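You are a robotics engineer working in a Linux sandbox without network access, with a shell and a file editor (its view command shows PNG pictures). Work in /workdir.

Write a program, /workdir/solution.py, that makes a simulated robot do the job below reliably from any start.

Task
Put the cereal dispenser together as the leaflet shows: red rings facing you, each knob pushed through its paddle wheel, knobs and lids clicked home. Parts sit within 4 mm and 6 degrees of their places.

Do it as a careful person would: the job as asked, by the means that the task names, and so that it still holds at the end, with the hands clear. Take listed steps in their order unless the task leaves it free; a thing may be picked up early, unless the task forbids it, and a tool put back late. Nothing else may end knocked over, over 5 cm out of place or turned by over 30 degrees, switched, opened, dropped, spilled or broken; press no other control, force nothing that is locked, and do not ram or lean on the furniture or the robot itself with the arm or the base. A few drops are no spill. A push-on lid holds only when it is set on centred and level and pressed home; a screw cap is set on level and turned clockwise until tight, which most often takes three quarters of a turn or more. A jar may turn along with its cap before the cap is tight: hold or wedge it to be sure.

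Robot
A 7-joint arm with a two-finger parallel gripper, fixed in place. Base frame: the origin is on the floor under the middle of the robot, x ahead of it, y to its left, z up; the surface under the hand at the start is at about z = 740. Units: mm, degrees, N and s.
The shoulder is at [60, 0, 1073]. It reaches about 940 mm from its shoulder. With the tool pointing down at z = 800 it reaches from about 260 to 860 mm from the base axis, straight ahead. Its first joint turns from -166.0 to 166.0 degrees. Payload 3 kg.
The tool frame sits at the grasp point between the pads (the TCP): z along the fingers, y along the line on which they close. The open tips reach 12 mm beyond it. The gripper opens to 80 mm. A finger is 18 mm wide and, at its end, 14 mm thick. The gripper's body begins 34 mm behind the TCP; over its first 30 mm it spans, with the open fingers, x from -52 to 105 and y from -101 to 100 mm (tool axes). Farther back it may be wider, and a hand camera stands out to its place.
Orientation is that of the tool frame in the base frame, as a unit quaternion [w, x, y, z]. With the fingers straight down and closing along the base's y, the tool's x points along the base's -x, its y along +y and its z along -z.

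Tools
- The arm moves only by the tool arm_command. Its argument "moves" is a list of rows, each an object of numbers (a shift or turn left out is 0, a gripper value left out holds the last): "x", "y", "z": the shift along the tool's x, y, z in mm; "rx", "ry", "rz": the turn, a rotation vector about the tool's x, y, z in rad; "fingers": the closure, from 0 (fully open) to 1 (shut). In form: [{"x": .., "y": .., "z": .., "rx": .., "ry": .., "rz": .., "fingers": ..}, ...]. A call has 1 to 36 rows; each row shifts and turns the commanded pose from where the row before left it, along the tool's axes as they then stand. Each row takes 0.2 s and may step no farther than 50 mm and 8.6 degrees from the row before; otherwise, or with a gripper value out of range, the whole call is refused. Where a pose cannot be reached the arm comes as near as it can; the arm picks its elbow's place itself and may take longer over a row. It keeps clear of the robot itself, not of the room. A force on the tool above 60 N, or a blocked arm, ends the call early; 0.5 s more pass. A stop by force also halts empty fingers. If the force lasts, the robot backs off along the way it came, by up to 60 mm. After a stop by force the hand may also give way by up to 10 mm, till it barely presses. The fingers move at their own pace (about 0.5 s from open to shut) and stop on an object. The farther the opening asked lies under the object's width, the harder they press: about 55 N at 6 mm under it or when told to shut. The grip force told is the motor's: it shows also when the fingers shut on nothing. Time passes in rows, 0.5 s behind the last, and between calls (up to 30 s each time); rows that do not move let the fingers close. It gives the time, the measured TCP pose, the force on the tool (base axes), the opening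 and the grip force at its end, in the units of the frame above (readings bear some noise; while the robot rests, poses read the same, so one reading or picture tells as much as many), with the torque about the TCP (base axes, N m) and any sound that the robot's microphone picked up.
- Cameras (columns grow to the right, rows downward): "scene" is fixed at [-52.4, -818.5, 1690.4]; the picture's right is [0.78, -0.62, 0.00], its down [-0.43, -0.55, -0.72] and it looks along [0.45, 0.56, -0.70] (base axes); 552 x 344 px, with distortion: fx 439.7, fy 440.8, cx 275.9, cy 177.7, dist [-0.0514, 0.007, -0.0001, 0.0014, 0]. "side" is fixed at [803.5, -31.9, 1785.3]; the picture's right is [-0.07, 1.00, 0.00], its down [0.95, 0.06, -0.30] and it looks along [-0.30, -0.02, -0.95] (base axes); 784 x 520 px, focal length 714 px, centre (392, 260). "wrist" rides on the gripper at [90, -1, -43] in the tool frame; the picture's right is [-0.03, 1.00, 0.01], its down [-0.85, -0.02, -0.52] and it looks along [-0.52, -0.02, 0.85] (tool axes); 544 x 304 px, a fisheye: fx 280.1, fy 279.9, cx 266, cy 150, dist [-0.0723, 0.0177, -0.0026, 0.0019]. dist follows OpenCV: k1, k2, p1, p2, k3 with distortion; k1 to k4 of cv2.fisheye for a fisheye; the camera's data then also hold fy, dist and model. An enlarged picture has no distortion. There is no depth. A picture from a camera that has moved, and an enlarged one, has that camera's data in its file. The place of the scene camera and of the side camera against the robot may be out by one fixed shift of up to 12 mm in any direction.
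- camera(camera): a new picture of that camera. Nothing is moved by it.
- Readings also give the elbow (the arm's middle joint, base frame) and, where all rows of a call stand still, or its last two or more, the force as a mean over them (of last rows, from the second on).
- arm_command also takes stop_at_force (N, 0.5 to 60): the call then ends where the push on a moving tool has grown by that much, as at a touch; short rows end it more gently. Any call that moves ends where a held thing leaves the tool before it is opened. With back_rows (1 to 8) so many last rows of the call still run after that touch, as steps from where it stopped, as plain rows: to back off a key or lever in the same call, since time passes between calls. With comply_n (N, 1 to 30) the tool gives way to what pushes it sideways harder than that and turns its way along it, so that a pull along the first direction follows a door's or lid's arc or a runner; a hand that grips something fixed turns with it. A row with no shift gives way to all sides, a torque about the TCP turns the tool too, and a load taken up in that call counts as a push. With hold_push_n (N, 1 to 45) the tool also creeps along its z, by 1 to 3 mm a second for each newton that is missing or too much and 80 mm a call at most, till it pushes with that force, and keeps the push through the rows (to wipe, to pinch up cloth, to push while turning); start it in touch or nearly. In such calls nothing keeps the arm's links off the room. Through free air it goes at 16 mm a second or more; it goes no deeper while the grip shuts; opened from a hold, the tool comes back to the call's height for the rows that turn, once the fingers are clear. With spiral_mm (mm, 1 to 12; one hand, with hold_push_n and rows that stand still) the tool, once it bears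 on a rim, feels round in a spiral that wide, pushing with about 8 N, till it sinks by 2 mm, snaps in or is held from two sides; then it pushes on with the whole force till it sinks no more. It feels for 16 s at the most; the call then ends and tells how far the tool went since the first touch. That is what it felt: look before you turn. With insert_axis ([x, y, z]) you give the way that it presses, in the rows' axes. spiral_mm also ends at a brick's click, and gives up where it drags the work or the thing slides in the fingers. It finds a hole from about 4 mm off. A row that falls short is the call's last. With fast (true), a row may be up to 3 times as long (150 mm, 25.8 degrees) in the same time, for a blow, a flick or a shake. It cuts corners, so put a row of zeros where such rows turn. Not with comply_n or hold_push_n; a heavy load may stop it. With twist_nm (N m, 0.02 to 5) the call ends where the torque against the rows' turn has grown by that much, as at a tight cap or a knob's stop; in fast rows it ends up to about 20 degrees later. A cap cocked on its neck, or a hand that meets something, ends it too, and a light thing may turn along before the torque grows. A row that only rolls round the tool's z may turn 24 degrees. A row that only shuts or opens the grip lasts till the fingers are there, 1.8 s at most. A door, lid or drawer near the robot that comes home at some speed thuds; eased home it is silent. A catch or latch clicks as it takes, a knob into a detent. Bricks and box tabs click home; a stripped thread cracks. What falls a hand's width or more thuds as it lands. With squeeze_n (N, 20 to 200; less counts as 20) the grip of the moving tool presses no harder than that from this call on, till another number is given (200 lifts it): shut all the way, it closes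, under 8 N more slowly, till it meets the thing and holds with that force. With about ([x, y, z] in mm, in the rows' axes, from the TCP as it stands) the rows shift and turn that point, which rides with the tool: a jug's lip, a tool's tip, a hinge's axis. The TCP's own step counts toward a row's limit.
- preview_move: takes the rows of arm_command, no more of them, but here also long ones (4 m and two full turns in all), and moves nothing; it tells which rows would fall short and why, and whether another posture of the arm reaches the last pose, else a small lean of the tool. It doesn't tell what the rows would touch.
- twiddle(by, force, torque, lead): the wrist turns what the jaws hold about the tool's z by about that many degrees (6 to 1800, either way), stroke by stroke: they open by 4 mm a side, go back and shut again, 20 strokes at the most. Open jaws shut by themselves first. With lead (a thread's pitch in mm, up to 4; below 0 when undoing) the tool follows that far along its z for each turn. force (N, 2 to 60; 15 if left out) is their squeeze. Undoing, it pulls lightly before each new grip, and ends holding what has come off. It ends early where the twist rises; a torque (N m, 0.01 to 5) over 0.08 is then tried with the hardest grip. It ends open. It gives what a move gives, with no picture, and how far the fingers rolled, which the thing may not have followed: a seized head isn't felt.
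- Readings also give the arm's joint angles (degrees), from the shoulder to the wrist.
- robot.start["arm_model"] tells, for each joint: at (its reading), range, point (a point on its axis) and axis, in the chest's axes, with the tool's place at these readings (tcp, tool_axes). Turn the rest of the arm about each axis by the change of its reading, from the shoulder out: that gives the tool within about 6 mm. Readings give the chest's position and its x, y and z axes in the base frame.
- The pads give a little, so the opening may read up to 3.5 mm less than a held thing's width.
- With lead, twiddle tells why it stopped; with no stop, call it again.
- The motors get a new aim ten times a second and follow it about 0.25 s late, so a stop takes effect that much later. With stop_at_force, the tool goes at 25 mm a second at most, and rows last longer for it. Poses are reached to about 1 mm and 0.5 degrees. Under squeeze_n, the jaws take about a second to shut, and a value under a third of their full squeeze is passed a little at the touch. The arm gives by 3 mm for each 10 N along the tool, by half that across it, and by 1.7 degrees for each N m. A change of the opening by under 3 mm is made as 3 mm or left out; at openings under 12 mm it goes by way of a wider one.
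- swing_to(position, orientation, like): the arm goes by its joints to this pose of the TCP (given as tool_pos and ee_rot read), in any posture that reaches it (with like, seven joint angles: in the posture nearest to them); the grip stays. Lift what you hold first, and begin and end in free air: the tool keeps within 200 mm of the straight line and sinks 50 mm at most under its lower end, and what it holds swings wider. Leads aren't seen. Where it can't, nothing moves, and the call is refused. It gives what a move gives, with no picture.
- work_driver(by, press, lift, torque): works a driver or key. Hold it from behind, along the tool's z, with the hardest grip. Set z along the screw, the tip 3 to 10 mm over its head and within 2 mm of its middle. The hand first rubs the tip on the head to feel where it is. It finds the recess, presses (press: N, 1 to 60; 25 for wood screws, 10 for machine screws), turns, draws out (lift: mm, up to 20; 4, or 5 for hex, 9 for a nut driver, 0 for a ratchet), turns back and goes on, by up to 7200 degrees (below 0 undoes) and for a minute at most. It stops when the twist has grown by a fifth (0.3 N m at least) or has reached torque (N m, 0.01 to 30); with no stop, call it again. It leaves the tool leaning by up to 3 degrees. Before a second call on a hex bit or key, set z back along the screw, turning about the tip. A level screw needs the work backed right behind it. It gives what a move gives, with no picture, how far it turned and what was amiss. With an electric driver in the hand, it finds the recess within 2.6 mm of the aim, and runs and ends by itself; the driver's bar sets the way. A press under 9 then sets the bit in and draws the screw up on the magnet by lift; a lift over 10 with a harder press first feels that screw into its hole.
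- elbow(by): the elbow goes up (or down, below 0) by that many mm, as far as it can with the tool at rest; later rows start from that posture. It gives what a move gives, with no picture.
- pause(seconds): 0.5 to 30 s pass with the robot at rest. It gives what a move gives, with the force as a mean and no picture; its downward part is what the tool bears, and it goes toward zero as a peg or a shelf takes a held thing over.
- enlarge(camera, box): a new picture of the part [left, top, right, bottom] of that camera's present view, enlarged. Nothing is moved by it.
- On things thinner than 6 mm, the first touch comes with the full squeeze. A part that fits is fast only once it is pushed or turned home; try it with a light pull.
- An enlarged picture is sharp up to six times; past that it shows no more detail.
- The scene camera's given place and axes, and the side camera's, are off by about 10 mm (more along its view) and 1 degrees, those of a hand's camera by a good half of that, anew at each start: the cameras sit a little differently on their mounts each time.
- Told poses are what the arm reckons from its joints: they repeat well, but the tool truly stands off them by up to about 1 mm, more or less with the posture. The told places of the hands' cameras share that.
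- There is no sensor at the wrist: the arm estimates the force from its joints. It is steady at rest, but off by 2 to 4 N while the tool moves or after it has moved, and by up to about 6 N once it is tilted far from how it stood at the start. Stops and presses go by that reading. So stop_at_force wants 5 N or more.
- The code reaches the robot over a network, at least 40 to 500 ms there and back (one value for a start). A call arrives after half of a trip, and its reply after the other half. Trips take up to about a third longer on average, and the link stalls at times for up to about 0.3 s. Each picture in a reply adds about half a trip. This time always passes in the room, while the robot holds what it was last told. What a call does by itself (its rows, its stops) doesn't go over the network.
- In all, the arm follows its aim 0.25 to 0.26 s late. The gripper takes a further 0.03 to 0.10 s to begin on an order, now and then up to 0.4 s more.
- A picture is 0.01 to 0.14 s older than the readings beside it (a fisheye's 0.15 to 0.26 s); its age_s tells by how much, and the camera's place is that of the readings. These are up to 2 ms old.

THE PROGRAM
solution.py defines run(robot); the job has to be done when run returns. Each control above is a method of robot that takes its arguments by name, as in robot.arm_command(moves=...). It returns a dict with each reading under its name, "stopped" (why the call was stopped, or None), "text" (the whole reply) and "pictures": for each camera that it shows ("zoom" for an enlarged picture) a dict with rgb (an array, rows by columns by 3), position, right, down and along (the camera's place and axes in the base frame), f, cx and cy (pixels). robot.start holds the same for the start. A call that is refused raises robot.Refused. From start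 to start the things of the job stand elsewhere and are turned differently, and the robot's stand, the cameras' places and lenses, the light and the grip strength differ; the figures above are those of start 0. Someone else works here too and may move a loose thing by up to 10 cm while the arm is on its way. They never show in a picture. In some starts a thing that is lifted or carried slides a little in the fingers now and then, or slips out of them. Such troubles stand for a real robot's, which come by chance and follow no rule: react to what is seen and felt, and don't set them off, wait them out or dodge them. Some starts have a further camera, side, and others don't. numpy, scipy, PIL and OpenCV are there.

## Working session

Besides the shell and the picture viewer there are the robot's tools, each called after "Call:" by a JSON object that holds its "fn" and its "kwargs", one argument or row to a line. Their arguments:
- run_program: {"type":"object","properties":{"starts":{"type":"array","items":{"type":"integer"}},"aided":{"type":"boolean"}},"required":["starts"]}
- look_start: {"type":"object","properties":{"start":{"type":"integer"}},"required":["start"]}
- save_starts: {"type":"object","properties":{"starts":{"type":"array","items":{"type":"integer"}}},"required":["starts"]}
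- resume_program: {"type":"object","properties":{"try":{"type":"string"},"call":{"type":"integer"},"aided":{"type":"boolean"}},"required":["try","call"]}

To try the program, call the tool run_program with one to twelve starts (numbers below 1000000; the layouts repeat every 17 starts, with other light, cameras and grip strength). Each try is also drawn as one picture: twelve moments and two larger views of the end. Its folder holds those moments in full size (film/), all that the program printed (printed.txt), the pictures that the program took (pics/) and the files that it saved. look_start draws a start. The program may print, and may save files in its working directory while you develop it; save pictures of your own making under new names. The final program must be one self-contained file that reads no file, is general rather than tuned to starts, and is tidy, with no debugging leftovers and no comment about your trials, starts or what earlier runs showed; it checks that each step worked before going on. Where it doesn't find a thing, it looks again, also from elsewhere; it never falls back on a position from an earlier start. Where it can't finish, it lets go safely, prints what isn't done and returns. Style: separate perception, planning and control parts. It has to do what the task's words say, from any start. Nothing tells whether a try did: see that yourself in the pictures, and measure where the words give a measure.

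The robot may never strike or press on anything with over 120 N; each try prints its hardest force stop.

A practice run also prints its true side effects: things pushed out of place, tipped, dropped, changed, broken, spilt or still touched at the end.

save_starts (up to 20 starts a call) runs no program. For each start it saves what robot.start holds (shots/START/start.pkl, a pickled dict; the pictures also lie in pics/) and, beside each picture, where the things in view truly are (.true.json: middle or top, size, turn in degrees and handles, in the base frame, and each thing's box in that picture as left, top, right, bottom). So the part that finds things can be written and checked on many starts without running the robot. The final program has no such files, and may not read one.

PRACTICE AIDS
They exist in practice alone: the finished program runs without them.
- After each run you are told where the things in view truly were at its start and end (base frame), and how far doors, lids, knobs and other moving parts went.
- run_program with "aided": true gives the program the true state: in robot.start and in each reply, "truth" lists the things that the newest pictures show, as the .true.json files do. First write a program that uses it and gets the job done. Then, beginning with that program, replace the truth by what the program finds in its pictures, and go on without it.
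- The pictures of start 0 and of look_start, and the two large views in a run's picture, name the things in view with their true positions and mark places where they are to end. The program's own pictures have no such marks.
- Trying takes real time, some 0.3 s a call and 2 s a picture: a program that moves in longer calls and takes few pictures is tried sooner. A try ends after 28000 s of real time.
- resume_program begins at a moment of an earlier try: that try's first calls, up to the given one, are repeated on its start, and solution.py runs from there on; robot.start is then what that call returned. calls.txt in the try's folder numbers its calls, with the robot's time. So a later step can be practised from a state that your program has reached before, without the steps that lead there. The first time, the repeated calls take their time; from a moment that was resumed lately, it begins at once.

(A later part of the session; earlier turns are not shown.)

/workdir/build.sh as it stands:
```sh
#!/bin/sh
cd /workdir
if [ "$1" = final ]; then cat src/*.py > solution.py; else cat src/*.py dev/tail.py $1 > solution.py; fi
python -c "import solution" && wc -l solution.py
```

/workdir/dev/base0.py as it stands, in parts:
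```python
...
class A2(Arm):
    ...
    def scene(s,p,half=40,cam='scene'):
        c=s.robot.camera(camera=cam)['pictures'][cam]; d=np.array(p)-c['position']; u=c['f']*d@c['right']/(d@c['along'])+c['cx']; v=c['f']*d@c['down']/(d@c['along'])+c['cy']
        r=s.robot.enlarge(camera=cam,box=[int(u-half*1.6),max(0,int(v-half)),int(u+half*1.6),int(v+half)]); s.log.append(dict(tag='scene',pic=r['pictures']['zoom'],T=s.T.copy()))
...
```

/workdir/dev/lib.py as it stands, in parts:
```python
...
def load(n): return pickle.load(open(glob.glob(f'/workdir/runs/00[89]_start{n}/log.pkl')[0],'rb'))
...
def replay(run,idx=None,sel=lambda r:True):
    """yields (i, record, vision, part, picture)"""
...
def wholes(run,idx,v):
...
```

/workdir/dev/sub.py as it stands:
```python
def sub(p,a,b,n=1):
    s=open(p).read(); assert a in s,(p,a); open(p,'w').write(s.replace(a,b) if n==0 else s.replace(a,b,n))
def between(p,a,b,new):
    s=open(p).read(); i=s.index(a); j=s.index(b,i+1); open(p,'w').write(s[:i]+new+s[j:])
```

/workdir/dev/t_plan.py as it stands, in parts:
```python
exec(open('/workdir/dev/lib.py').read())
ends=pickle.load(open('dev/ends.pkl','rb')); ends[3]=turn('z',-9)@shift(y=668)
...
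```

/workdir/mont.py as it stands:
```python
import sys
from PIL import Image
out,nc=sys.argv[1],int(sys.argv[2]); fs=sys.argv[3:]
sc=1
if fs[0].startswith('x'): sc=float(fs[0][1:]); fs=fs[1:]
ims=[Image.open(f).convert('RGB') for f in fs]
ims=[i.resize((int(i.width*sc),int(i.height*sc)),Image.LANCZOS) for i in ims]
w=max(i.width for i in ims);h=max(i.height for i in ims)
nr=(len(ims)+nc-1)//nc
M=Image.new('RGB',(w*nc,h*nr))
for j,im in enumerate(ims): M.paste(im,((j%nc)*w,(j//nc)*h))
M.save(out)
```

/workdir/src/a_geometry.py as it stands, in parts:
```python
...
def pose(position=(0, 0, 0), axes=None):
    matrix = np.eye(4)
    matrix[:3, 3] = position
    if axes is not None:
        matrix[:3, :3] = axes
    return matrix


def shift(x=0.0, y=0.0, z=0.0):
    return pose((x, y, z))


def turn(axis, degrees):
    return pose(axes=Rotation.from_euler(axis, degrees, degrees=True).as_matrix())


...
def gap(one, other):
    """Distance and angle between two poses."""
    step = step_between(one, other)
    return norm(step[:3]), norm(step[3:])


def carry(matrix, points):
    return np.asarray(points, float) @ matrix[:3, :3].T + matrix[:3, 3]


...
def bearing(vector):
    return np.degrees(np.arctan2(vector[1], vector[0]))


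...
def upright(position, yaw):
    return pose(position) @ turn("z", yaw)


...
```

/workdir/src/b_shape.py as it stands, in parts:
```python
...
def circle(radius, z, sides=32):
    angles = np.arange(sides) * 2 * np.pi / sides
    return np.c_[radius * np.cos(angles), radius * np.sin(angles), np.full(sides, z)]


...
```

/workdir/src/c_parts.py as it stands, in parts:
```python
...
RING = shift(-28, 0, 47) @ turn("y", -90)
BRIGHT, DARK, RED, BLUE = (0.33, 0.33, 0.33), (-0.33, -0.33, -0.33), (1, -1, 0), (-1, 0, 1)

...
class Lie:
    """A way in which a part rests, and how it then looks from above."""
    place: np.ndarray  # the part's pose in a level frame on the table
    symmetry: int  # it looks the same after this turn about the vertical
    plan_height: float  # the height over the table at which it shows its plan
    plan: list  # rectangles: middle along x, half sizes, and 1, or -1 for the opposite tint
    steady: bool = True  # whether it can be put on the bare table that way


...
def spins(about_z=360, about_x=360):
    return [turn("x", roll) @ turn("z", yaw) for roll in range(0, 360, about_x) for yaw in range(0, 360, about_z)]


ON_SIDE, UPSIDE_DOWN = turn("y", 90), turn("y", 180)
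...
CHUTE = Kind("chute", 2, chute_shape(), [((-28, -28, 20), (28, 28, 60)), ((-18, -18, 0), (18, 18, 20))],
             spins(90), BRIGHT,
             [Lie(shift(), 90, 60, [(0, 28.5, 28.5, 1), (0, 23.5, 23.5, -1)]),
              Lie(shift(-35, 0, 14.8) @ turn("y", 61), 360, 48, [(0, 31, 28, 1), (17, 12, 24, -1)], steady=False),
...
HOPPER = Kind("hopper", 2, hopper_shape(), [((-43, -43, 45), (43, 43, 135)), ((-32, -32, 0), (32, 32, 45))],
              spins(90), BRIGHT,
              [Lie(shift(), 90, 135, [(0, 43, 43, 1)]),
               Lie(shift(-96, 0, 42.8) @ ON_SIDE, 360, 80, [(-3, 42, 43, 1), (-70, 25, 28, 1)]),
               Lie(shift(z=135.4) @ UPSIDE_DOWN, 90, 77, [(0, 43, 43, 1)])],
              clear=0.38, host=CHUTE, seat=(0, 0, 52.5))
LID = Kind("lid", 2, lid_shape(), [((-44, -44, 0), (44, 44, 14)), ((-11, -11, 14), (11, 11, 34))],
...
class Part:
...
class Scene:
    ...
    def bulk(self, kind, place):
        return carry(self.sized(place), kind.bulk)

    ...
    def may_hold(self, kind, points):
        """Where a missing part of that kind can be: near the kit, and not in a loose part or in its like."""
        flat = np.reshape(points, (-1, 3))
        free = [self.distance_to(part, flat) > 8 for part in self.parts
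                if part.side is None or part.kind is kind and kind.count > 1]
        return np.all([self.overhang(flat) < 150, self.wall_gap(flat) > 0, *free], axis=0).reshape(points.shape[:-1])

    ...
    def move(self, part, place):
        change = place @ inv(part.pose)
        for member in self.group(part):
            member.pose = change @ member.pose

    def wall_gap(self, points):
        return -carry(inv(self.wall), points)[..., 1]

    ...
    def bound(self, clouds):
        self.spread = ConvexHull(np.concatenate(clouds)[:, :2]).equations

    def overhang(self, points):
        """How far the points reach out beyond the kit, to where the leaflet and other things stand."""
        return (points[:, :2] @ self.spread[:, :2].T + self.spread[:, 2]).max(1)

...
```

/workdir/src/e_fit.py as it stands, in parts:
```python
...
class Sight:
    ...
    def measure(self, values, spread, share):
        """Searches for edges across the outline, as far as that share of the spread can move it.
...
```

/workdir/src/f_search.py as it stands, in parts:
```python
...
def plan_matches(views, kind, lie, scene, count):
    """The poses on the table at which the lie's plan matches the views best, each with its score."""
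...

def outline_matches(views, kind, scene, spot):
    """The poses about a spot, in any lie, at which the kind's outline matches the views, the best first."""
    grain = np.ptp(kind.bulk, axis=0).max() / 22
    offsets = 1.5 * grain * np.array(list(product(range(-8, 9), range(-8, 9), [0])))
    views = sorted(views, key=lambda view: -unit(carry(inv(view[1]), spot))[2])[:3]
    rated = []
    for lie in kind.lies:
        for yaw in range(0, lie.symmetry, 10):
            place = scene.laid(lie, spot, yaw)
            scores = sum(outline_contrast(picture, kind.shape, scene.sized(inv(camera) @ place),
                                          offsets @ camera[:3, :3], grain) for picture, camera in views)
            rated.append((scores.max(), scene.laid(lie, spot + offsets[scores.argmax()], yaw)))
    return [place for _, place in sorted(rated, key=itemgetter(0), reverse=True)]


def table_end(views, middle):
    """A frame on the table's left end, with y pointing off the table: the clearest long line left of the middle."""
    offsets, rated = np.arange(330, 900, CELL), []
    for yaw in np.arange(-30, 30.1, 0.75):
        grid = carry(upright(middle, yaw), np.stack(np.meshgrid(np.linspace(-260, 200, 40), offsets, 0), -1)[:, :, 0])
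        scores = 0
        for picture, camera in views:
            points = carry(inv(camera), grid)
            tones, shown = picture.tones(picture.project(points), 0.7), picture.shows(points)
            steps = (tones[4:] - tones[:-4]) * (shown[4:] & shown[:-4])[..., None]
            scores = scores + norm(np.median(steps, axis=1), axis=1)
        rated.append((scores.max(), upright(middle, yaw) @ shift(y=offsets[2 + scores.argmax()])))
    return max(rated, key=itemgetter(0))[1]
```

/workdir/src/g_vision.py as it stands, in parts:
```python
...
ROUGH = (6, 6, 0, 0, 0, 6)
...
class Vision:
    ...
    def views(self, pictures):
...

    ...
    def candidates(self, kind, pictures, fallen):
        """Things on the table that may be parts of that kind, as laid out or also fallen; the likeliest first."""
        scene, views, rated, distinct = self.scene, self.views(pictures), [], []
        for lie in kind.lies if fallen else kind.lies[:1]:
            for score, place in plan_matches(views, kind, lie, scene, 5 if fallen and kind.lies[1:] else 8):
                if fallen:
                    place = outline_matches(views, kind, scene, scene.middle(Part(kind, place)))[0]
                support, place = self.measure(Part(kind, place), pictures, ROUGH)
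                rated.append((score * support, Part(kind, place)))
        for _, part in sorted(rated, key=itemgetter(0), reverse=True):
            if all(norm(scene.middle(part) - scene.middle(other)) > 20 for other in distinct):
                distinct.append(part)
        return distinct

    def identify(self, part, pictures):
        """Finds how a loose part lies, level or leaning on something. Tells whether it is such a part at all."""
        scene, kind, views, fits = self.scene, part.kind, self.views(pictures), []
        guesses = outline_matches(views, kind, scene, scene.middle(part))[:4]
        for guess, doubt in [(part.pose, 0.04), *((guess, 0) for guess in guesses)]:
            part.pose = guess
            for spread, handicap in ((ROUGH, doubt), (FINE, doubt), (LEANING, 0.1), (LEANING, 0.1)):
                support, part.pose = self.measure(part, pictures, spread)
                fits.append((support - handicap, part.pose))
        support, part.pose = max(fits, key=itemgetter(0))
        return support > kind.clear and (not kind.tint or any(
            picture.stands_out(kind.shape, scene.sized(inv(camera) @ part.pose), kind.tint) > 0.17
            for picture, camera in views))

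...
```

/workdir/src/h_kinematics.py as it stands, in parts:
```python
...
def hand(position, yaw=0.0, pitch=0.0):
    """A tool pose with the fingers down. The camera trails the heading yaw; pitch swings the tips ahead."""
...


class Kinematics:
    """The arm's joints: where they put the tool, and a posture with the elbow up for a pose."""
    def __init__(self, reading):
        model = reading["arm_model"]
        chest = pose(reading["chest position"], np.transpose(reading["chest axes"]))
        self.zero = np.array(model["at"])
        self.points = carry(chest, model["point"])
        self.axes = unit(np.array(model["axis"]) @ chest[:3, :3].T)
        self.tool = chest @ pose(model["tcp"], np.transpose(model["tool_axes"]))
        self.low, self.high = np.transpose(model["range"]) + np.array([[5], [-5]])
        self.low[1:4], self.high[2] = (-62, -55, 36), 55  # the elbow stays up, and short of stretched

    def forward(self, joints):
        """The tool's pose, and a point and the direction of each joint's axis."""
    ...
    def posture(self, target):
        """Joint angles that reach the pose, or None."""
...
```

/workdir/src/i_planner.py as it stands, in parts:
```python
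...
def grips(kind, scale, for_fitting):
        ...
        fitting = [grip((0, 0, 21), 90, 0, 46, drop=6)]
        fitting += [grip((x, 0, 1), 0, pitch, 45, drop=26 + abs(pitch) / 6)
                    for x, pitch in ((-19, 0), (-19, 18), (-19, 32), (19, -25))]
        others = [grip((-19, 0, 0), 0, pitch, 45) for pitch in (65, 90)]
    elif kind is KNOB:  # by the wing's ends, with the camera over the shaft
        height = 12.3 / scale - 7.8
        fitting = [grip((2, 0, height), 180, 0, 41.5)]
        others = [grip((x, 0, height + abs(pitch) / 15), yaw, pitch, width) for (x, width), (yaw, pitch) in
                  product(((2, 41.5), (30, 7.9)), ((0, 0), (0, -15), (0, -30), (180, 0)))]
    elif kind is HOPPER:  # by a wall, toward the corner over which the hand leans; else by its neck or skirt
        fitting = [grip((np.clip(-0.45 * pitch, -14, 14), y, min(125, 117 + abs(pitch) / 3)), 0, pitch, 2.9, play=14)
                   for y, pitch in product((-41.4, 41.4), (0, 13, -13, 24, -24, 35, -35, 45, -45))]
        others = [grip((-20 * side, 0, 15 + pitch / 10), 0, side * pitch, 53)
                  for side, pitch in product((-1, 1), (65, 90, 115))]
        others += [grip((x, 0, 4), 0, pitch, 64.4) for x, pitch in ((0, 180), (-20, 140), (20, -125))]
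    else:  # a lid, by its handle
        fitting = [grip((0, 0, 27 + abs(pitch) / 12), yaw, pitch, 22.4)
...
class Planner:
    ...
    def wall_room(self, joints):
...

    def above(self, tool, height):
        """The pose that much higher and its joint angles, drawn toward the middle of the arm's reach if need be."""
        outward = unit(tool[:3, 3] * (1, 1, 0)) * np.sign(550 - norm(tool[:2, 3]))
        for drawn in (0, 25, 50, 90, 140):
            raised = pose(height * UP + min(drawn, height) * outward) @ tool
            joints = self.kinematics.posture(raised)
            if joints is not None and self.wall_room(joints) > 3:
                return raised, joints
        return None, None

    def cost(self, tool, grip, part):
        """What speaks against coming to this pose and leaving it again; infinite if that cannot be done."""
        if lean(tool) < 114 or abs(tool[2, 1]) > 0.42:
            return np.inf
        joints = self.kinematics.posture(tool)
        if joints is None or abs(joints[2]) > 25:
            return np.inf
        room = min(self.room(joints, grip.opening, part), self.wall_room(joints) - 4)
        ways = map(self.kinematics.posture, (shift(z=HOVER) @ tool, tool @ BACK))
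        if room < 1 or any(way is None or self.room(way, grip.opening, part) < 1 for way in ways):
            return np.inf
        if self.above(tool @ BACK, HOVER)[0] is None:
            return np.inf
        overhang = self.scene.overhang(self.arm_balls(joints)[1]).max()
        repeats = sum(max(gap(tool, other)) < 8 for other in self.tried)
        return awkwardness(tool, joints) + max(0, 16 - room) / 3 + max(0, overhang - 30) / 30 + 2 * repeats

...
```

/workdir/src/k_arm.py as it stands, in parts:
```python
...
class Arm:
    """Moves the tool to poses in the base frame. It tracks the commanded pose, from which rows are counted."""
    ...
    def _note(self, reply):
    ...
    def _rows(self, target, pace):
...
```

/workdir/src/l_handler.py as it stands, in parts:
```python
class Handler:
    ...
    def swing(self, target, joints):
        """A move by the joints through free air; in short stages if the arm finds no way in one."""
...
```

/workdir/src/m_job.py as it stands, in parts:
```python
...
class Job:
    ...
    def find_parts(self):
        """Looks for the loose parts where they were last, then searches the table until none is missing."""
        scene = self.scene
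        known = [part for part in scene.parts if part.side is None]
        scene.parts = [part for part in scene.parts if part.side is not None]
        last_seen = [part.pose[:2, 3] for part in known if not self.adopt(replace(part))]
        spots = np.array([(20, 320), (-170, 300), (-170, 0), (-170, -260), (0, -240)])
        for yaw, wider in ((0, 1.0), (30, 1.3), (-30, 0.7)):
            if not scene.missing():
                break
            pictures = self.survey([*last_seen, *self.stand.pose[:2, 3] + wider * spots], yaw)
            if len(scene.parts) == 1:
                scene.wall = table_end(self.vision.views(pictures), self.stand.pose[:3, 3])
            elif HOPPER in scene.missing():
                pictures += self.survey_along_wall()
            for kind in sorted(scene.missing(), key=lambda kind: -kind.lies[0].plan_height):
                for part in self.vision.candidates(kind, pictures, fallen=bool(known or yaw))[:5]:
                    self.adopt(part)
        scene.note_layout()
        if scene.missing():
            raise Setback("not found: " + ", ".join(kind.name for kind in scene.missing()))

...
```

```bash
cd /workdir && cat > /tmp/t4.py <<'E'
exec(open('dev/lib.py').read())
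import os,re
seen=set(); T={'bright':BRIGHT,'p1':(0,-1.4,2),'p2':(0,-2.4,3),'p3':(0.5,-3,3),'p4':(0,-3,3.2)}
cases=[]
for run in sorted(glob.glob('runs/02[1-7]*'))[::-1]:
    run=run[5:]
    if run[4:] in seen: continue
    seen.add(run[4:])
    H=[r['found'] for i,r,v,part,p in replay(run,sel=lambda r:r['kind']=='hopper' and 'confirm' in r['where'] and r['sup']>0.45)]
    if not H: continue
    H=[H[0]]+([h for h in H if norm(h[:2,3]-H[0][:2,3])>50][:1] or [upright((435,632,744),30)])
    W=[int(os.path.basename(f)[:3]) for f in sorted(glob.glob(f'runs/{run}/pics/*wrist.png'))]
    cases.append((run,W[4:9],H))
    if run=='027_start10': cases.append((run,W[9:17],H))
for run,idx,H in cases:
    i,r,v,part,p=next(replay(run,[1])); sc=v.scene; sc.parts=sc.parts[:1]; st=sc.parts[0]
    sc.bound([carry(st.pose,circle(450,0))]); pics=wholes(run,idx,v); sc.wall=table_end(v.views(pics),st.pose[:3,3]); o=run
    for n,t in T.items():
        HOPPER.tint=t; M=plan_matches(v.views(pics),HOPPER,HOPPER.lies[0],sc,30)
        tr=[max([s for s,pl in M if norm(pl[:2,3]-h[:2,3])<12],default=0) for h in H]; fa=max(s for s,pl in M if min(norm(pl[:2,3]-h[:2,3]) for h in H)>70)
        o+=f' | {min(tr):.2f} {fa:.2f}'
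    print(o)
E
time python /tmp/t4.py
```

```text
027_start7 | 0.00 0.43 | 0.00 0.39 | 0.00 0.40 | 0.00 0.39 | 0.00 0.35
027_start15 | 0.40 0.41 | 0.38 0.30 | 0.40 0.34 | 0.38 0.38 | 0.34 0.39
027_start13 | 0.00 0.41 | 0.00 0.37 | 0.00 0.38 | 0.00 0.36 | 0.00 0.35
027_start12 | 0.48 0.45 | 0.50 0.34 | 0.53 0.42 | 0.52 0.41 | 0.49 0.56
027_start11 | 0.49 0.34 | 0.52 0.29 | 0.55 0.31 | 0.52 0.30 | 0.50 0.33
027_start10 | 0.00 0.43 | 0.25 0.39 | 0.30 0.46 | 0.00 0.46 | 0.27 0.51
027_start10 | 0.00 0.42 | 0.30 0.38 | 0.36 0.52 | 0.33 0.52 | 0.34 0.60
026_start5 | 0.43 0.34 | 0.50 0.30 | 0.53 0.31 | 0.53 0.30 | 0.51 0.32
025_start9 | 0.51 0.41 | 0.49 0.32 | 0.51 0.37 | 0.49 0.38 | 0.44 0.43
025_start4 | 0.00 0.36 | 0.30 0.30 | 0.32 0.32 | 0.32 0.32 | 0.29 0.33
025_start0 | 0.51 0.37 | 0.52 0.29 | 0.55 0.30 | 0.54 0.29 | 0.51 0.32
024_start2 | 0.40 0.42 | 0.37 0.32 | 0.37 0.34 | 0.36 0.33 | 0.34 0.34
023_start6 | 0.27 0.31 | 0.26 0.32 | 0.27 0.36 | 0.26 0.36 | 0.23 0.44
023_start3 | 0.33 0.33 | 0.43 0.34 | 0.48 0.37 | 0.47 0.36 | 0.46 0.42
021_start8 | 0.47 0.38 | 0.50 0.36 | 0.51 0.40 | 0.49 0.42 | 0.47 0.44
021_start1 | 0.42 0.35 | 0.43 0.30 | 0.45 0.35 | 0.44 0.36 | 0.39 0.44
real	0m45.326s
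user	0m56.119s
sys	0m1.572s
```

```bash
cd /workdir && python - <<'E'
s=open('/tmp/t4.py').read()
i=s.index('    for n,t in T.items()')
s=s[:i]+'''    t=time.time(); R=[]
    tiles=np.array([(x,y,sc.table+70) for x in range(250,1100,140) for y in range(-600,850,140)])
    for spot in tiles[(sc.overhang(tiles)<150)&(sc.wall_gap(tiles)>0)]:
        pl=outline_matches(v.views(pics),HOPPER,sc,spot)[0]
        R.append((SC,pl))
    R=sorted(R,key=itemgetter(0),reverse=True)[:14]; t=time.time()-t
    R2=[v.measure(Part(HOPPER,pl),pics,ROUGH) for s,pl in R]
    R3=[(a[0]*b[0],b[1]) for a,b in zip(R,R2)]
    for M in (R,R2,R3):
        tr=[max([s for s,pl in M if norm(pl[:2,3]-h[:2,3])<14],default=0) for h in H]; fa=max(s for s,pl in M if min(norm(pl[:2,3]-h[:2,3]) for h in H)>70)
        o+=f' | {min(tr):.2f} {fa:.2f}'
    print(o,round(t))
'''
s=s.replace("import os,re","import os,re\nsrc=open('src/f_search.py').read().replace('    return [place for _, place in sorted(rated','    global SC; SC=max(r[0] for r in rated)\\n    return [place for _, place in sorted(rated'); exec(src); HOPPER.lies=HOPPER.lies[:1]")
open('/tmp/t5.py','w').write(s)
E
time python /tmp/t5.py; R=runs/027_start13/pics; python mont.py v/a.png 2 x1 $(ls $R/*wrist.png | sed -n '5,6p') $(ls runs/027_start7/pics/*wrist.png | sed -n '5,6p')
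```

```text
027_start7 | 1.23 1.57 | 0.49 0.31 | 0.61 0.44 4
027_start15 | 1.37 1.61 | 0.65 0.29 | 0.90 0.43 4
027_start13 | 0.00 1.43 | 0.00 0.26 | 0.00 0.33 4
027_start12 | 2.12 1.54 | 0.65 0.27 | 1.38 0.38 4
027_start11 | 1.52 1.57 | 0.54 0.25 | 0.91 0.34 4
027_start10 | 1.29 1.61 | 0.35 0.26 | 0.46 0.37 4
027_start10 | 1.40 1.64 | 0.38 0.28 | 0.54 0.47 4
026_start5 | 1.46 1.47 | 0.54 0.30 | 0.87 0.41 4
025_start9 | 2.00 1.45 | 0.65 0.27 | 1.31 0.38 4
025_start4 | 1.40 1.48 | 0.61 0.25 | 0.86 0.35 4
025_start0 | 1.63 1.49 | 0.69 0.26 | 1.11 0.33 4
024_start2 | 1.32 1.49 | 0.54 0.30 | 0.71 0.43 4
023_start6 | 1.39 1.59 | 0.61 0.30 | 0.84 0.42 4
023_start3 | 1.59 1.44 | 0.53 0.28 | 0.86 0.36 4
021_start8 | 1.53 1.60 | 0.61 0.27 | 0.93 0.36 4
021_start1 | 1.73 1.67 | 0.58 0.23 | 0.99 0.34 4
real	1m26.817s
user	1m37.676s
sys	0m0.260s
```

View /workdir/v/a.png

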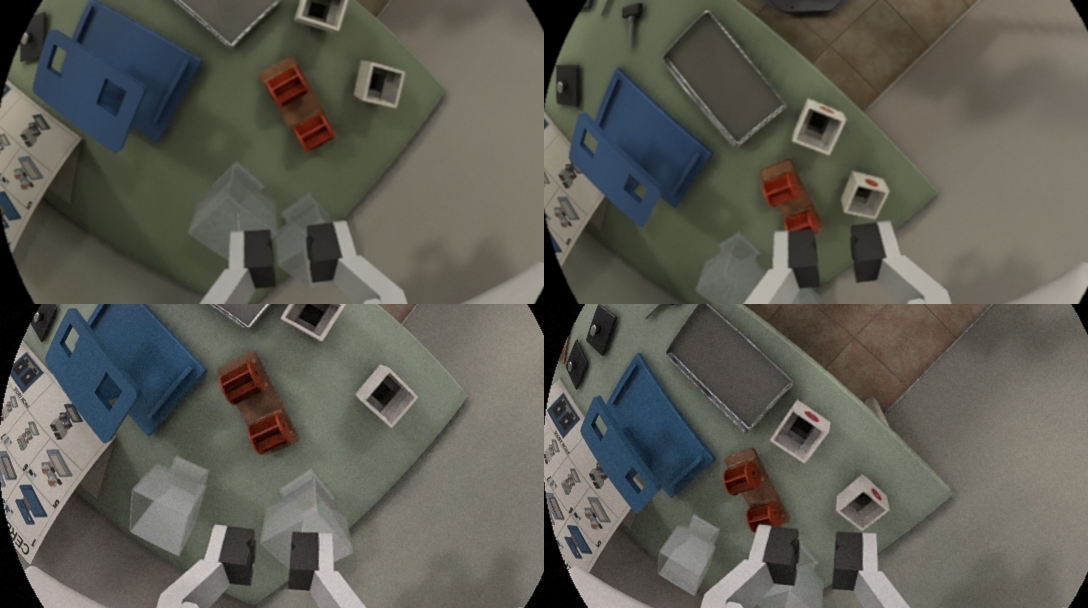

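```bash
cd /workdir && grep -h -o 'row [0-9]*: the arm would.*' -r runs/*/printed.txt | sort | uniq -c | head -3; grep -h REFUSED runs/02[1-7]*/log.txt | grep -o "like': array([^)]*)" | tr -d ' ' | sort -u | cut -c13- | head -20 | tr '\n' ' '; cat dev/t_plan.py; grep 'wing knob\*' runs/027_start15/log.txt runs/027_start11/log.txt | cut -c1-120 | head -3
```

```text
[-20.5,2.2,15.7,167.,-21.3,9.8,-199.2]) [-21.8,-60.4,-0.5,168.8,4.9,74.7,57.5]) [-26.3,-53.8,-0.3,165.3,2.4,74.5,39.]) [-29.2,-52.1,-0.5,165.1,5.,70.3,55.6]) [-3.,0.1,-3.6,167.,-27.9,9.8,-194.3]) [-37.4,-48.1,-0.1,156.4,0.8,72.6,43.5]) [-38.,4.2,34.9,167.1,-14.7,9.8,-204.]) [-45.5,-49.,0.1,156.9,-0.5,72.8,-34.2]) [-45.6,-49.1,0.1,156.9,-0.5,72.8,-34.2]) [-51.5,-49.2,0.1,157.,-0.9,72.9,-54.1]) [-51.5,-49.3,0.1,157.,-0.9,72.9,-54.1]) [-51.5,-49.3,0.1,157.,-0.9,73.,-54.1]) [-51.6,-49.2,0.1,157.,-0.9,72.9,-54.2]) [-51.6,-49.3,0.1,157.,-0.9,72.9,-54.2]) [-54.,-51.1,-0.6,166.2,6.9,70.,51.9]) [102.3,-12.2,-119.,166.7,-67.7,10.,-165.3]) [14.6,-1.9,-22.8,166.9,-34.5,9.8,-189.5]) [15.7,-3.3,-0.2,144.7,31.6,57.8,-139.2]) [15.9,-3.6,-0.3,145.2,31.9,57.5,-138.9]) [15.9,0.9,0.1,145.1,33.3,53.9,-142.1]) exec(open('/workdir/dev/lib.py').read())
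ends=pickle.load(open('dev/ends.pkl','rb')); ends[3]=turn('z',-9)@shift(y=668)
for n in map(int,sys.argv[1:]):
    cal=pickle.load(open('dev/cal.pkl','rb'))[n]; t0=time.time()
    sc=true_scene(load(n)['truth']); st=sc.parts[0]; st.side=0; pl=planner_for(sc,cal['mount']@cal['E'],n); sc.wall=ends[n]; sc.note_layout()
    o=f'{n:2d}'
    if abs(heading(st.pose))>90: o+=' turn '+str(bool(pl.plan_fitting([st],st.pose@turn('z',180)))); st.pose=st.pose@turn('z',180)
    for k in KINDS[1:]:
        o+=' |'+k.name[-5:]
        for side in ((0,) if k.count==1 else (1,-1) if k in(KNOB,LID) else (-1,1)):
            goal=sc.seat(k,side)@shift(-50*(k is TRAY))
            try:
                for _ in range(4):
                    plan=pl.plan_fitting(sc.of_kind(k,[None]),goal)
                    if plan: break
                    (p,g,tu),spot=pl.plan_making_room(sc.of_kind(k,[None])[0],goal); p.pose=spot; o+=' MOVE-'+p.kind.name[-4:]
                if not plan: raise Setback('noplan')
                part,g,tu=plan; A=part.pose@g.tool; B=shift(z=g.drop)@goal@tu@g.tool
                rs=[min(pl.room(q:=pl.kinematics.posture(X),g.opening,part),pl.wall_room(q)) for X in (A,B)]
                o+=f" p{np.degrees(np.arcsin(-A[2,0])):.0f}{'R' if g.drop>9 else ''}({rs[0]:.0f},{rs[1]:.0f})".replace('p-0','').replace('p0','')
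                for X in (A,B):
                    q=pl.kinematics.posture(X)
                    if abs(q[2])+abs(q[4])>50: o+=f'q{q[2]:.0f},{q[4]:.0f}'
                if k is not TRAY:
                    sc.held=part; sc.in_hand=inv(g.tool); V=pl.view_past_load(sc.host(k,side),B,g.width); H=pl.above(A,45)[0]
                    pl.route(H,pl.kinematics.posture(H),V,g.width)
            except Setback as e:
                o+=f' !!{str(e)[-16:]}'; part=sc.held or sc.of_kind(k,[None])[0]
            sc.held=sc.in_hand=None; part.pose=sc.seat(k,side); part.side=side
    print(o,f'{time.time()-t0:.0f}s',flush=True)
runs/027_start15/log.txt:    o94 wing knob* sup 0.74 [ 0.1 -0.1 -0.3  0.1 -0.3  0.1] at [507.3 132.8 937.5] 8.7
runs/027_start15/log.txt:    o95 wing knob* sup 0.74 [ 0.  -0.1 -0.2  0.1 -0.5  0.1] at [507.2 132.8 937.4] 8.6
runs/027_start15/log.txt:    o96 wing knob* sup 0.69 [-0.1 -0.1  0.   0.2 -0.4  0.2] at [413.2 158.1 882.7] 8.5
```

```bash
cd /workdir && cat > /tmp/e.py <<'E'
exec(open('dev/sub.py').read())
# hopper search
sub('src/c_parts.py','''BRIGHT, DARK, RED, BLUE = (0.33, 0.33, 0.33), (-0.33, -0.33, -0.33), (1, -1, 0), (-1, 0, 1)''',
'''BRIGHT, DARK, PALE, RED, BLUE = (0.33, 0.33, 0.33), (-0.33, -0.33, -0.33), (0, -2.2, 3), (1, -1, 0), (-1, 0, 1)''')
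between('src/c_parts.py','    plan_height: float','    steady: bool','''    plan_height: float = 0  # the height over the table at which it shows its plan; a clear part shows none
    plan: list = ()  # rectangles: middle along x, half sizes, and 1, or -1 for the opposite tint
''')
between('src/c_parts.py','''              spins(90), BRIGHT,
              [Lie(shift(), 90, 135''','              clear=0.38','''              spins(90), PALE,
              [Lie(shift(), 90), Lie(shift(-96, 0, 42.8) @ ON_SIDE, 360), Lie(shift(z=135.4) @ UPSIDE_DOWN, 90)],
''')
sub('src/f_search.py','''def outline_matches(views, kind, scene, spot):
    """The poses about a spot, in any lie, at which''','''def outline_matches(views, kind, lies, scene, spot):
    """The poses about a spot, in these lies, at which''')
sub('src/f_search.py','''    for lie in kind.lies:
        for yaw''','''    for lie in lies:
        for yaw''')
sub('src/f_search.py','''def table_end(''','''def guesses(views, kind, scene, fallen):
    """Rough poses of things that may be parts of that kind, as laid out or also fallen, each with a weight."""
    lies = kind.lies if fallen else kind.lies[:1]
    if not lies[0].plan:
        tiles = np.array(list(product(range(250, 1100, 140), range(-600, 850, 140), [scene.table + 70])))
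        for spot in tiles[(scene.overhang(tiles) < 200) & (scene.wall_gap(tiles) > -30)]:
            yield 1.0, outline_matches(views, kind, lies, scene, spot)[0]
        return
    for lie in lies:
        for score, place in plan_matches(views, kind, lie, scene, 5 if lies[1:] else 8):
            middle = scene.middle(Part(kind, place))
            yield score, outline_matches(views, kind, lies, scene, middle)[0] if fallen else place


def table_end(''')
between('src/g_vision.py','''        scene, views, rated, distinct =''','''        for _, part in sorted(rated''','''        scene, rated, distinct = self.scene, [], []
        for weight, place in guesses(self.views(pictures), kind, scene, fallen):
            support, place = self.measure(Part(kind, place), pictures, ROUGH)
            rated.append((weight * support, Part(kind, place)))
''')
sub('src/g_vision.py','''            if all(norm(scene.middle(part) - scene.middle(other)) > 20 for other in distinct):
''','''            middle = scene.middle(part)
            if scene.may_hold(kind, middle) and all(norm(middle - scene.middle(other)) > 20 for other in distinct):
''')
sub('src/g_vision.py','''        guesses = outline_matches(views, kind, scene, scene.middle(part))[:4]
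        for guess, doubt in [(part.pose, 0.04), *((guess, 0) for guess in guesses)]:''','''        matches = outline_matches(views, kind, kind.lies, scene, scene.middle(part))[:4]
        for guess, doubt in [(part.pose, 0.04), *((match, 0) for match in matches)]:''')
sub('src/m_job.py','key=lambda kind: -kind.lies[0].plan_height','key=lambda kind: -np.ptp(kind.bulk[:, 2])')
sub('src/m_job.py','[(20, 320), (-170, 300)','[(150, 380), (0, 320), (-170, 300)')
# kinematics
sub('src/h_kinematics.py','''        self.low[1:4], self.high[2] = (-62, -55, 36), 55  # the elbow stays up, and short of stretched''',
'''        self.low[1:4], self.high[2:4] = (-45, -25, 36), (25, 164)  # the elbow stays up, neither stretched nor folded''')
sub('src/i_planner.py','if joints is None or abs(joints[2]) > 25:','if joints is None:')
sub('src/i_planner.py','''            if joints is not None and self.wall_room(joints) > 3:
                return raised, joints
''','''            if joints is not None and self.wall_room(joints) > 3 and self.reaches_between(tool, raised):
                return raised, joints
''')
sub('src/i_planner.py','''    def above(self, tool, height):''','''    def reaches_between(self, start, end):
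        """Whether the tool can go straight from one pose to the other: close to the shoulder it cannot."""
        stages = np.linspace(start, end, 2 + int(gap(start, end)[0] / 35))[1:-1]
        return all(norm(tool[:2, 3]) > 450 or self.kinematics.posture(tool) is not None for tool in stages)

    def above(self, tool, height):''')
sub('src/i_planner.py','(30, 7.9)','(33, 7.9)')
E
python /tmp/e.py && (python dev/t_plan.py 0 1 2 3 4 5 6 7 8 > /tmp/p1 & python dev/t_plan.py 9 10 11 12 13 14 15 16 > /tmp/p2; wait; cat /tmp/p1 /tmp/p2 | sed 's/([0-9]*,[0-9]*)//g; s/  */ /g')
```

```text
 0 | tray p-8 |chute |wheel R R | knob MOVE-knob |opper |lid p-20 20s
 1 | tray |chute |wheel R | knob |opper p13 |lid 18s
 2 | tray |chute |wheel R R | knob MOVE-knob MOVE-knob |opper |lid p-20 19s
 3 turn True | tray |chute |wheel R | knob |opper p-35 |lid 16s
 4 | tray |chute p18 |wheel | knob MOVE-knob |opper p13 |lid 21s
 5 | tray MOVE-tray |chute |wheel R R | knob MOVE-knob MOVE-knob |opper |lid p18 24s
 6 | tray |chute |wheel R | knob |opper p13 |lid p18 19s
 7 | tray |chute |wheel | knob |opper p24 p24 |lid 16s
 8 | tray p10q-17,126 |chute |wheel | knob MOVE-knob MOVE-knob |opper p24 |lid p-20 18s
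 9 | tray p-8 |chute |wheel R | knob MOVE-knob MOVE-knob |opper |lid p-32 19s
10 | tray |chute |wheel R | knob |opper p13 |lid p18 18s
11 | tray |chute |wheel R | knob MOVE-knob MOVE-knob |opper |lid !! way for the arm 22s
12 | tray |chute |wheel | knob |opper |lid 22s
13 | tray |chute |wheel | knob MOVE-knob MOVE-knob |opper |lid p18 22s
14 turn True | tray |chute |wheel | knob |opper |lid p18 19s
15 turn True | tray |chute |wheel MOVE-pper p30q2,94 | knob MOVE-knob MOVE-knob |opper |lid 29s
16 | tray p-8 |chute p-18 |wheel R | knob MOVE-knob |opper |lid p-20 21s
```

```bash
cd /workdir && cat > /tmp/x.py <<'E'
def run(robot):
    job=Job(robot); arm=job.arm; K=job.planner.kinematics; o=[]
    for yaw,pitch,z in ((180,0,900),(0,0,900),(0,-15,900),(180,0,1000),(0,-7,1030),(0,20,1000)):
        T=hand((450,-150,z),yaw-18,pitch); arm.swing(T,K.posture(T))
        r=robot.arm_command(moves=arm._rows(hand((210,-70,z),yaw-18,pitch),8)); arm._note(r); arm.aim=arm.pose.copy()
        o.append(f"{yaw} {pitch} {z} r {norm(arm.pose[:2,3]):.0f} {arm.joints} {str(r['stopped'])[50:200]}")
        arm.move(T)
    open('log.txt','w').write('\n'.join(o)+'\n')
E
./build.sh /tmp/x.py
```

```text
1799 solution.py
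```

Call:
{"fn": "run_program", "kwargs": {
  "starts": [7],
  "aided": true
}}

```text
start 7: the program ran to its end; ended at 73 s after 18 calls; force stops 0; side effects: none; picture: runs/028_start7/film.png
truly, at the start (base frame, mm): dispenser stand middle [736.0, 99.0, 804.0], turned -107.0 degrees; crumb tray middle [542.0, 179.0, 753.0], turned -98.0 degrees; chute middle [546.0, 341.0, 775.0], turned -88.0 degrees; paddle wheel middle [727.0, 382.0, 775.0], turned 58.0 degrees; clear hopper middle [894.0, 298.0, 815.0], turned 8.0 degrees; chute middle [584.0, 488.0, 775.0], turned -96.0 degrees; paddle wheel middle [681.0, 310.0, 775.0], turned 58.0 degrees; clear hopper middle [798.0, 494.0, 815.0], turned 159.0 degrees; wing knob middle [517.0, -5.0, 752.0], turned -117.0 degrees; square lid middle [757.0, -226.0, 761.0], turned 165.0 degrees; wing knob middle [501.0, -131.0, 752.0], turned -97.0 degrees; square lid middle [634.0, -158.0, 761.0], turned -89.0 degrees
truly, at the end (base frame, mm): dispenser stand middle [736.0, 99.0, 804.0], turned -107.0 degrees; crumb tray middle [542.0, 179.0, 753.0], turned -98.0 degrees; chute middle [546.0, 341.0, 775.0], turned -88.0 degrees; paddle wheel middle [727.0, 382.0, 775.0], turned 58.0 degrees; clear hopper middle [894.0, 298.0, 815.0], turned 8.0 degrees; chute middle [584.0, 488.0, 775.0], turned -96.0 degrees; paddle wheel middle [681.0, 310.0, 775.0], turned 58.0 degrees; clear hopper middle [798.0, 494.0, 815.0], turned 159.0 degrees; wing knob middle [517.0, -5.0, 752.0], turned -117.0 degrees; square lid middle [757.0, -226.0, 761.0], turned 165.0 degrees; wing knob middle [501.0, -131.0, 752.0], turned -97.0 degrees; square lid middle [634.0, -158.0, 761.0], turned -89.0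 degrees; thumb nut middle [552.0, -342.0, 751.0], turned -80.0 degrees; thumb nut middle [599.0, -372.0, 751.0], turned -111.0 degrees; axle keeper middle [556.0, -418.0, 761.0], turned -146.0 degrees; long roller middle [694.0, -414.0, 770.0], turned 94.0 degrees
```

```bash
cd /workdir && cat runs/028*/log.txt; ./build.sh
```

```text
180 0 900 r 329 [  23.1  -49.7  -63.3  173.9  -58.9   52.4 -145.6] 
0 0 900 r 311 [-79.5 -98.8  82.7 173.8  83.7  99.6 -55.1] 
0 -15 900 r 251 [-78.7 -98.8  81.2 173.8  69.3 108.3 -57.9] 
180 0 1000 r 266 [  30.3  -98.9  -51.7  173.9  -52.7  102.7 -136.6] 
0 -7 1030 r 225 [-60.7 -86.7  33.1 173.8  28.7  97.2 -39.8] 
0 20 1000 r 355 [-79.3 -98.6  61.8 173.9  79.2  89.9 -54.3] 
1791 solution.py
```

```bash
cd /workdir && cat > /tmp/t6.py <<'E'
exec(open('dev/lib.py').read())
K=Kinematics(pickle.load(open('shots/0/start.pkl','rb'))); K.high[3]=178; K.low[1]=-80; K.low[2]=-1; K.high[2]=1
R=[]
for run in sorted(glob.glob('runs/02[1-7]*')):
    for i,r in enumerate(pickle.load(open(run+'/fits.pkl','rb'))['pics']):
        T=r['tool']
        if norm(T[:2,3])<440:
            q=K.posture(T)
            if q is None: print(run,i,T[:3,3]); continue
            R.append((q[3],run[5:],i,r['kind'],T[:3,3].round(),q.round()))
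for r in sorted(R,key=lambda r:-r[0])[:24:2]: print(*r[1:])
print(K.posture(hand((342,5,782),215)),K.posture(hand((342,5,793),215)))
E
python /tmp/t6.py; sed -n '/^  48[3-9] /p' runs/027_start13/log.txt | cut -c1-120
```

```text
runs/021_start2 62 [395.23  14.77 777.87]
runs/021_start8 47 [434.56  65.33 830.2 ]
runs/021_start8 48 [383.53  57.85 772.31]
runs/023_start9 69 [ 348.18 -167.7   848.43]
runs/023_start9 70 [ 347.9  -167.62  786.96]
runs/027_start11 58 [ 384.62 -178.44  831.13]
runs/027_start11 59 [ 385.02 -178.45  786.84]
runs/027_start13 76 [ 400.36 -159.55  836.37]
runs/027_start13 77 [ 377.66 -149.86  791.95]
runs/027_start13 97 [386.     5.38 836.37]
runs/027_start13 99 [391.23   5.58 811.88]
runs/027_start13 100 [391.23   5.58 811.88]
021_start15 117 wing knob [336.  -8. 788.] [ -2.   5.   1. 176.  -1.  -1.  69.]
021_start15 101 wing knob [341.  -5. 789.] [ -1.   5.  -0. 175.   0.  -1.  70.]
023_start5 12 crumb tray [366.   6. 779.] [ -4.  14.   1. 174. -10. -18.  -8.]
023_start9 26 crumb tray [368. -44. 789.] [-17.  11.   1. 173. -18. -14. -10.]
021_start15 100 wing knob [366.  -8. 849.] [ -1. -10.   0. 173.  -0.  17.  70.]
027_start13 41 crumb tray [351.  77. 796.] [ 15.   5.  -0. 172.  -2.   3.  32.]
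023_start15 18 stand [371.   5. 918.] [  1. -26.  -0. 171.   0.  35.  -8.]
026_start5 22 crumb tray [404.   5. 842.] [  8.  -2.  -1. 170.  30.   3. -37.]
021_start15 92 wing knob [368. -98. 849.] [ -18.   -7.    0.  170.   -1.   17. -179.]
027_start13 40 crumb tray [375.  80. 842.] [ 14.  -5.   0. 169.  -1.  16.  31.]
023_start9 27 stand [417. -28. 918.] [ -4. -19.  -1. 169.   8.  21. -23.]
027_start10 4 hopper [ 282.  -73. 1047.] [-22. -60.  -0. 169.   5.  75.  57.]
[  -9.82    8.55   -1.    171.64  -41.32   -0.24 -184.49] [  -4.23    4.22    1.    174.67  -14.23    1.05 -204.  ]
  483 t745 travel/swing swing  [386.5, 5.6, 835.9] F [-0.4, -0.8, 1.0] w 80.0 
  486 t747 fetch/pick arm_c  [386.6, 5.6, 835.9] F [-0.5, -0.8, 1.1] w 53.0 
  487 t751 pick/creep arm_c stop8 [342.2, 5.2, 793.1] F [0.4, -1.3, 1.1] w 53.0 
```

```bash
cd /workdir && cat > /tmp/x.py <<'E'
def run(robot):
    arm=Arm(robot); o=[f'{arm.pose[:3,3]} {arm.joints}']
    def go(T):
        r=robot.arm_command(moves=arm._rows(T,15)); arm._note(r); arm.aim=arm.pose.copy(); o.append(f"{arm.pose[:3,3]} {arm.joints} "+' '.join(l for l in r['text'].split('\n') if 'reach' in l)[:300])
    go(shift(z=30)@arm.aim)
    F=upright(arm.aim[:3,3],bearing(arm.aim[:3,3]))
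    go(F@turn('y',25)@inv(F)@arm.aim)
    go(shift(z=220)@arm.aim)
    try:
        arm.swing(hand((420,0,1050),0,-7),np.array([0,-30,0,150,0,60,0.])); o.append(f'{arm.pose[:3,3]} {arm.joints}')
    except robot.Refused as e: o.append(str(e))
    open('log.txt','w').write('\n'.join(o)+'\n')
E
./build.sh /tmp/x.py
```

```text
1803 solution.py
```

Call:
{"fn": "resume_program", "kwargs": {
  "try": "027_start13",
  "call": 493,
  "aided": true
}}

```text
start 13: the program ran to its end; ended at 770 s after 4 calls; force stops 0; side effects: none; picture: runs/029_start13/film.png
truly, at the start (base frame, mm): dispenser stand middle [594.0, 79.0, 796.0], turned -95.0 degrees; crumb tray middle [415.0, 160.0, 746.0], turned -106.0 degrees; chute middle [381.0, 323.0, 768.0], turned -76.0 degrees; paddle wheel middle [546.0, 411.0, 768.0], turned 59.0 degrees; clear hopper middle [695.0, 354.0, 806.0], turned -107.0 degrees; chute middle [429.0, 454.0, 768.0], turned -70.0 degrees; paddle wheel middle [505.0, 342.0, 768.0], turned 59.0 degrees; clear hopper middle [695.0, 492.0, 806.0], turned -22.0 degrees; wing knob middle [428.0, -49.0, 745.0], turned -55.0 degrees; square lid middle [616.0, -175.0, 755.0], turned -155.0 degrees; wing knob middle [405.0, -146.0, 745.0], turned -82.0 degrees; square lid middle [420.0, -243.0, 755.0], turned 22.0 degrees; wheel rest middle [526.0, 376.0, 744.0], turned -121.0 degrees
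truly, at the end (base frame, mm): dispenser stand middle [594.0, 79.0, 796.0], turned -95.0 degrees; crumb tray middle [584.0, 81.0, 763.0], turned -96.0 degrees; chute middle [592.0, 23.0, 864.0], turned -96.0 degrees; paddle wheel middle [604.0, 136.0, 881.0], turned 84.0 degrees; clear hopper middle [695.0, 354.0, 806.0], turned -107.0 degrees; chute middle [603.0, 136.0, 864.0], turned -96.0 degrees; paddle wheel middle [593.0, 23.0, 881.0], turned 84.0 degrees; clear hopper middle [695.0, 492.0, 806.0], turned -22.0 degrees; wing knob middle [361.0, 27.0, 745.0], turned -54.0 degrees; square lid middle [616.0, -175.0, 755.0], turned -155.0 degrees; wing knob middle [585.0, 137.0, 881.0], turned -96.0 degrees; square lid middle [420.0, -243.0, 755.0], turned 22.0 degrees
```

```bash
cd /workdir && cat runs/029*/log.txt; ./build.sh
```

```text
[402.3   4.9 908.6] [  51.6  -29.1  -59.   163.4  -40.1   40.2 -186.3]
[402.5   5.4 938. ] [  49.   -34.9  -54.4  162.3  -39.1   47.3 -186.2] 
[403.    5.2 938.2] [  67.8  -20.6  -67.3  146.4  -17.8   69.1 -198.5] 
[ 403.3    5.8 1157.6] [  59.2  -34.8  -46.4  125.4  -15.4  104.3 -192.1] 
[ 420.2   -0.  1049.1] [ -1.  -27.7   0.9 148.4   0.5  66.3  -0.4]
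1791 solution.py
```

```bash
cd /workdir && cat > /tmp/x.py <<'E'
def run(robot):
    arm=Arm(robot); o=[]; K=Kinematics(robot.start)
    def go(T):
        r=robot.arm_command(moves=arm._rows(T,15)); arm._note(r); arm.aim=arm.pose.copy(); o.append(f"{arm.pose[:3,3]} {arm.joints} "+' '.join(l for l in r['text'].split('\n') if 'reach' in l)[50:300])
    def sw(T,q):
        try: arm.swing(T,np.array(q,float)); o.append(f'sw {arm.pose[:3,3]} {arm.joints}')
        except robot.Refused as e: o.append(str(e))
    for mode in (0,1):
        q=np.array([119.8,-20,-138.2,160,-74.3,16,-160.5]); sw(K.forward(q)[0],q)
        go(hand((342,5,775),215)); go(hand((342,5,830),215))
        F=upright(arm.aim[:3,3],bearing(arm.aim[:3,3]))
        if mode==0: go(F@turn('y',25)@inv(F)@arm.aim)
        else: arm._note(robot.elbow(by=200)); o.append(f'elbow {arm.joints}'); go(shift(50,0,30)@arm.aim)
        go(shift(z=220)@arm.aim)
        sw(hand((420,0,1050),0,-7),[0,-30,0,150,0,60,0.])
    open('log.txt','w').write('\n'.join(o)+'\n')
E
./build.sh /tmp/x.py
```

```text
1807 solution.py
```

Call:
{"fn": "run_program", "kwargs": {
  "starts": [7],
  "aided": true
}}

```text
start 7: the program ran to its end; ended at 39 s after 13 calls; force stops 0; side effects: none; picture: runs/030_start7/film.png
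truly, at the start (base frame, mm): dispenser stand middle [736.0, 99.0, 804.0], turned -107.0 degrees; crumb tray middle [542.0, 179.0, 753.0], turned -98.0 degrees; chute middle [546.0, 341.0, 775.0], turned -88.0 degrees; paddle wheel middle [727.0, 382.0, 775.0], turned 58.0 degrees; clear hopper middle [894.0, 298.0, 815.0], turned 8.0 degrees; chute middle [584.0, 488.0, 775.0], turned -96.0 degrees; paddle wheel middle [681.0, 310.0, 775.0], turned 58.0 degrees; clear hopper middle [798.0, 494.0, 815.0], turned 159.0 degrees; wing knob middle [517.0, -5.0, 752.0], turned -117.0 degrees; square lid middle [757.0, -226.0, 761.0], turned 165.0 degrees; wing knob middle [501.0, -131.0, 752.0], turned -97.0 degrees; square lid middle [634.0, -158.0, 761.0], turned -89.0 degrees
truly, at the end (base frame, mm): dispenser stand middle [736.0, 99.0, 804.0], turned -107.0 degrees; crumb tray middle [542.0, 179.0, 753.0], turned -98.0 degrees; chute middle [546.0, 341.0, 775.0], turned -88.0 degrees; paddle wheel middle [727.0, 382.0, 775.0], turned 58.0 degrees; clear hopper middle [894.0, 298.0, 815.0], turned 8.0 degrees; chute middle [584.0, 488.0, 775.0], turned -96.0 degrees; paddle wheel middle [681.0, 310.0, 775.0], turned 58.0 degrees; clear hopper middle [798.0, 494.0, 815.0], turned 159.0 degrees; wing knob middle [517.0, -5.0, 752.0], turned -117.0 degrees; square lid middle [757.0, -226.0, 761.0], turned 165.0 degrees; wing knob middle [501.0, -131.0, 752.0], turned -97.0 degrees; square lid middle [634.0, -158.0, 761.0], turned -89.0 degrees
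```

```bash
cd /workdir && cat runs/030*/log.txt; ./build.sh
```

```text
sw [378.1 -12.6 772.9] [ 113.7  -22.4 -132.8  159.6  -77.7   18.9 -158.3]
[341.9   5.4 775.6] [ 111.8  -19.8 -132.   164.6  -83.7   14.7 -153.5] 
[342.2   4.7 788.2] [ 134.1   -9.1 -149.8  169.4  -60.2    5.4 -170.8] w 2 (row 2: the arm would meet the robot's body; short by 14.0 mm and 0.0 degrees)
[341.7   4.4 788.2] [ 118.9  -17.2 -125.4  158.4  -25.4   39.9 -196. ] 
[ 341.9    5.3 1008.6] [  54.2  -42.1  -50.6  151.6  -23.6   85.5 -188.4] 
sw [ 419.8   -0.1 1050.2] [ -1.  -27.9   0.9 148.5   0.6  66.3  -0.5]
sw [378.4 -12.8 773. ] [ 113.7  -22.4 -132.9  159.6  -77.2   18.8 -159. ]
[341.5   5.3 775.7] [ 111.8  -19.7 -132.3  164.7  -83.8   14.5 -153.7] 
[341.9   4.9 788.1] [ 131.3   -9.5 -147.4  169.2  -61.8    5.8 -169.8] w 2 (row 2: the arm would meet the robot's body; short by 14.0 mm and 0.0 degrees)
elbow [ 131.3   -9.5 -147.4  169.1  -61.9    5.8 -169.8]
[391.9   4.8 818.6] [ 105.3   -5.4 -111.2  166.8  -24.2   12.3 -197.3] 
[ 392.2    5.  1038.9] [  44.3  -49.   -41.1  156.8  -32.5   67.6 -187. ] 
sw [ 420.2   -0.1 1050.2] [ -1.7 -27.8   1.7 148.4   0.7  66.3  -0.7]
1791 solution.py
```

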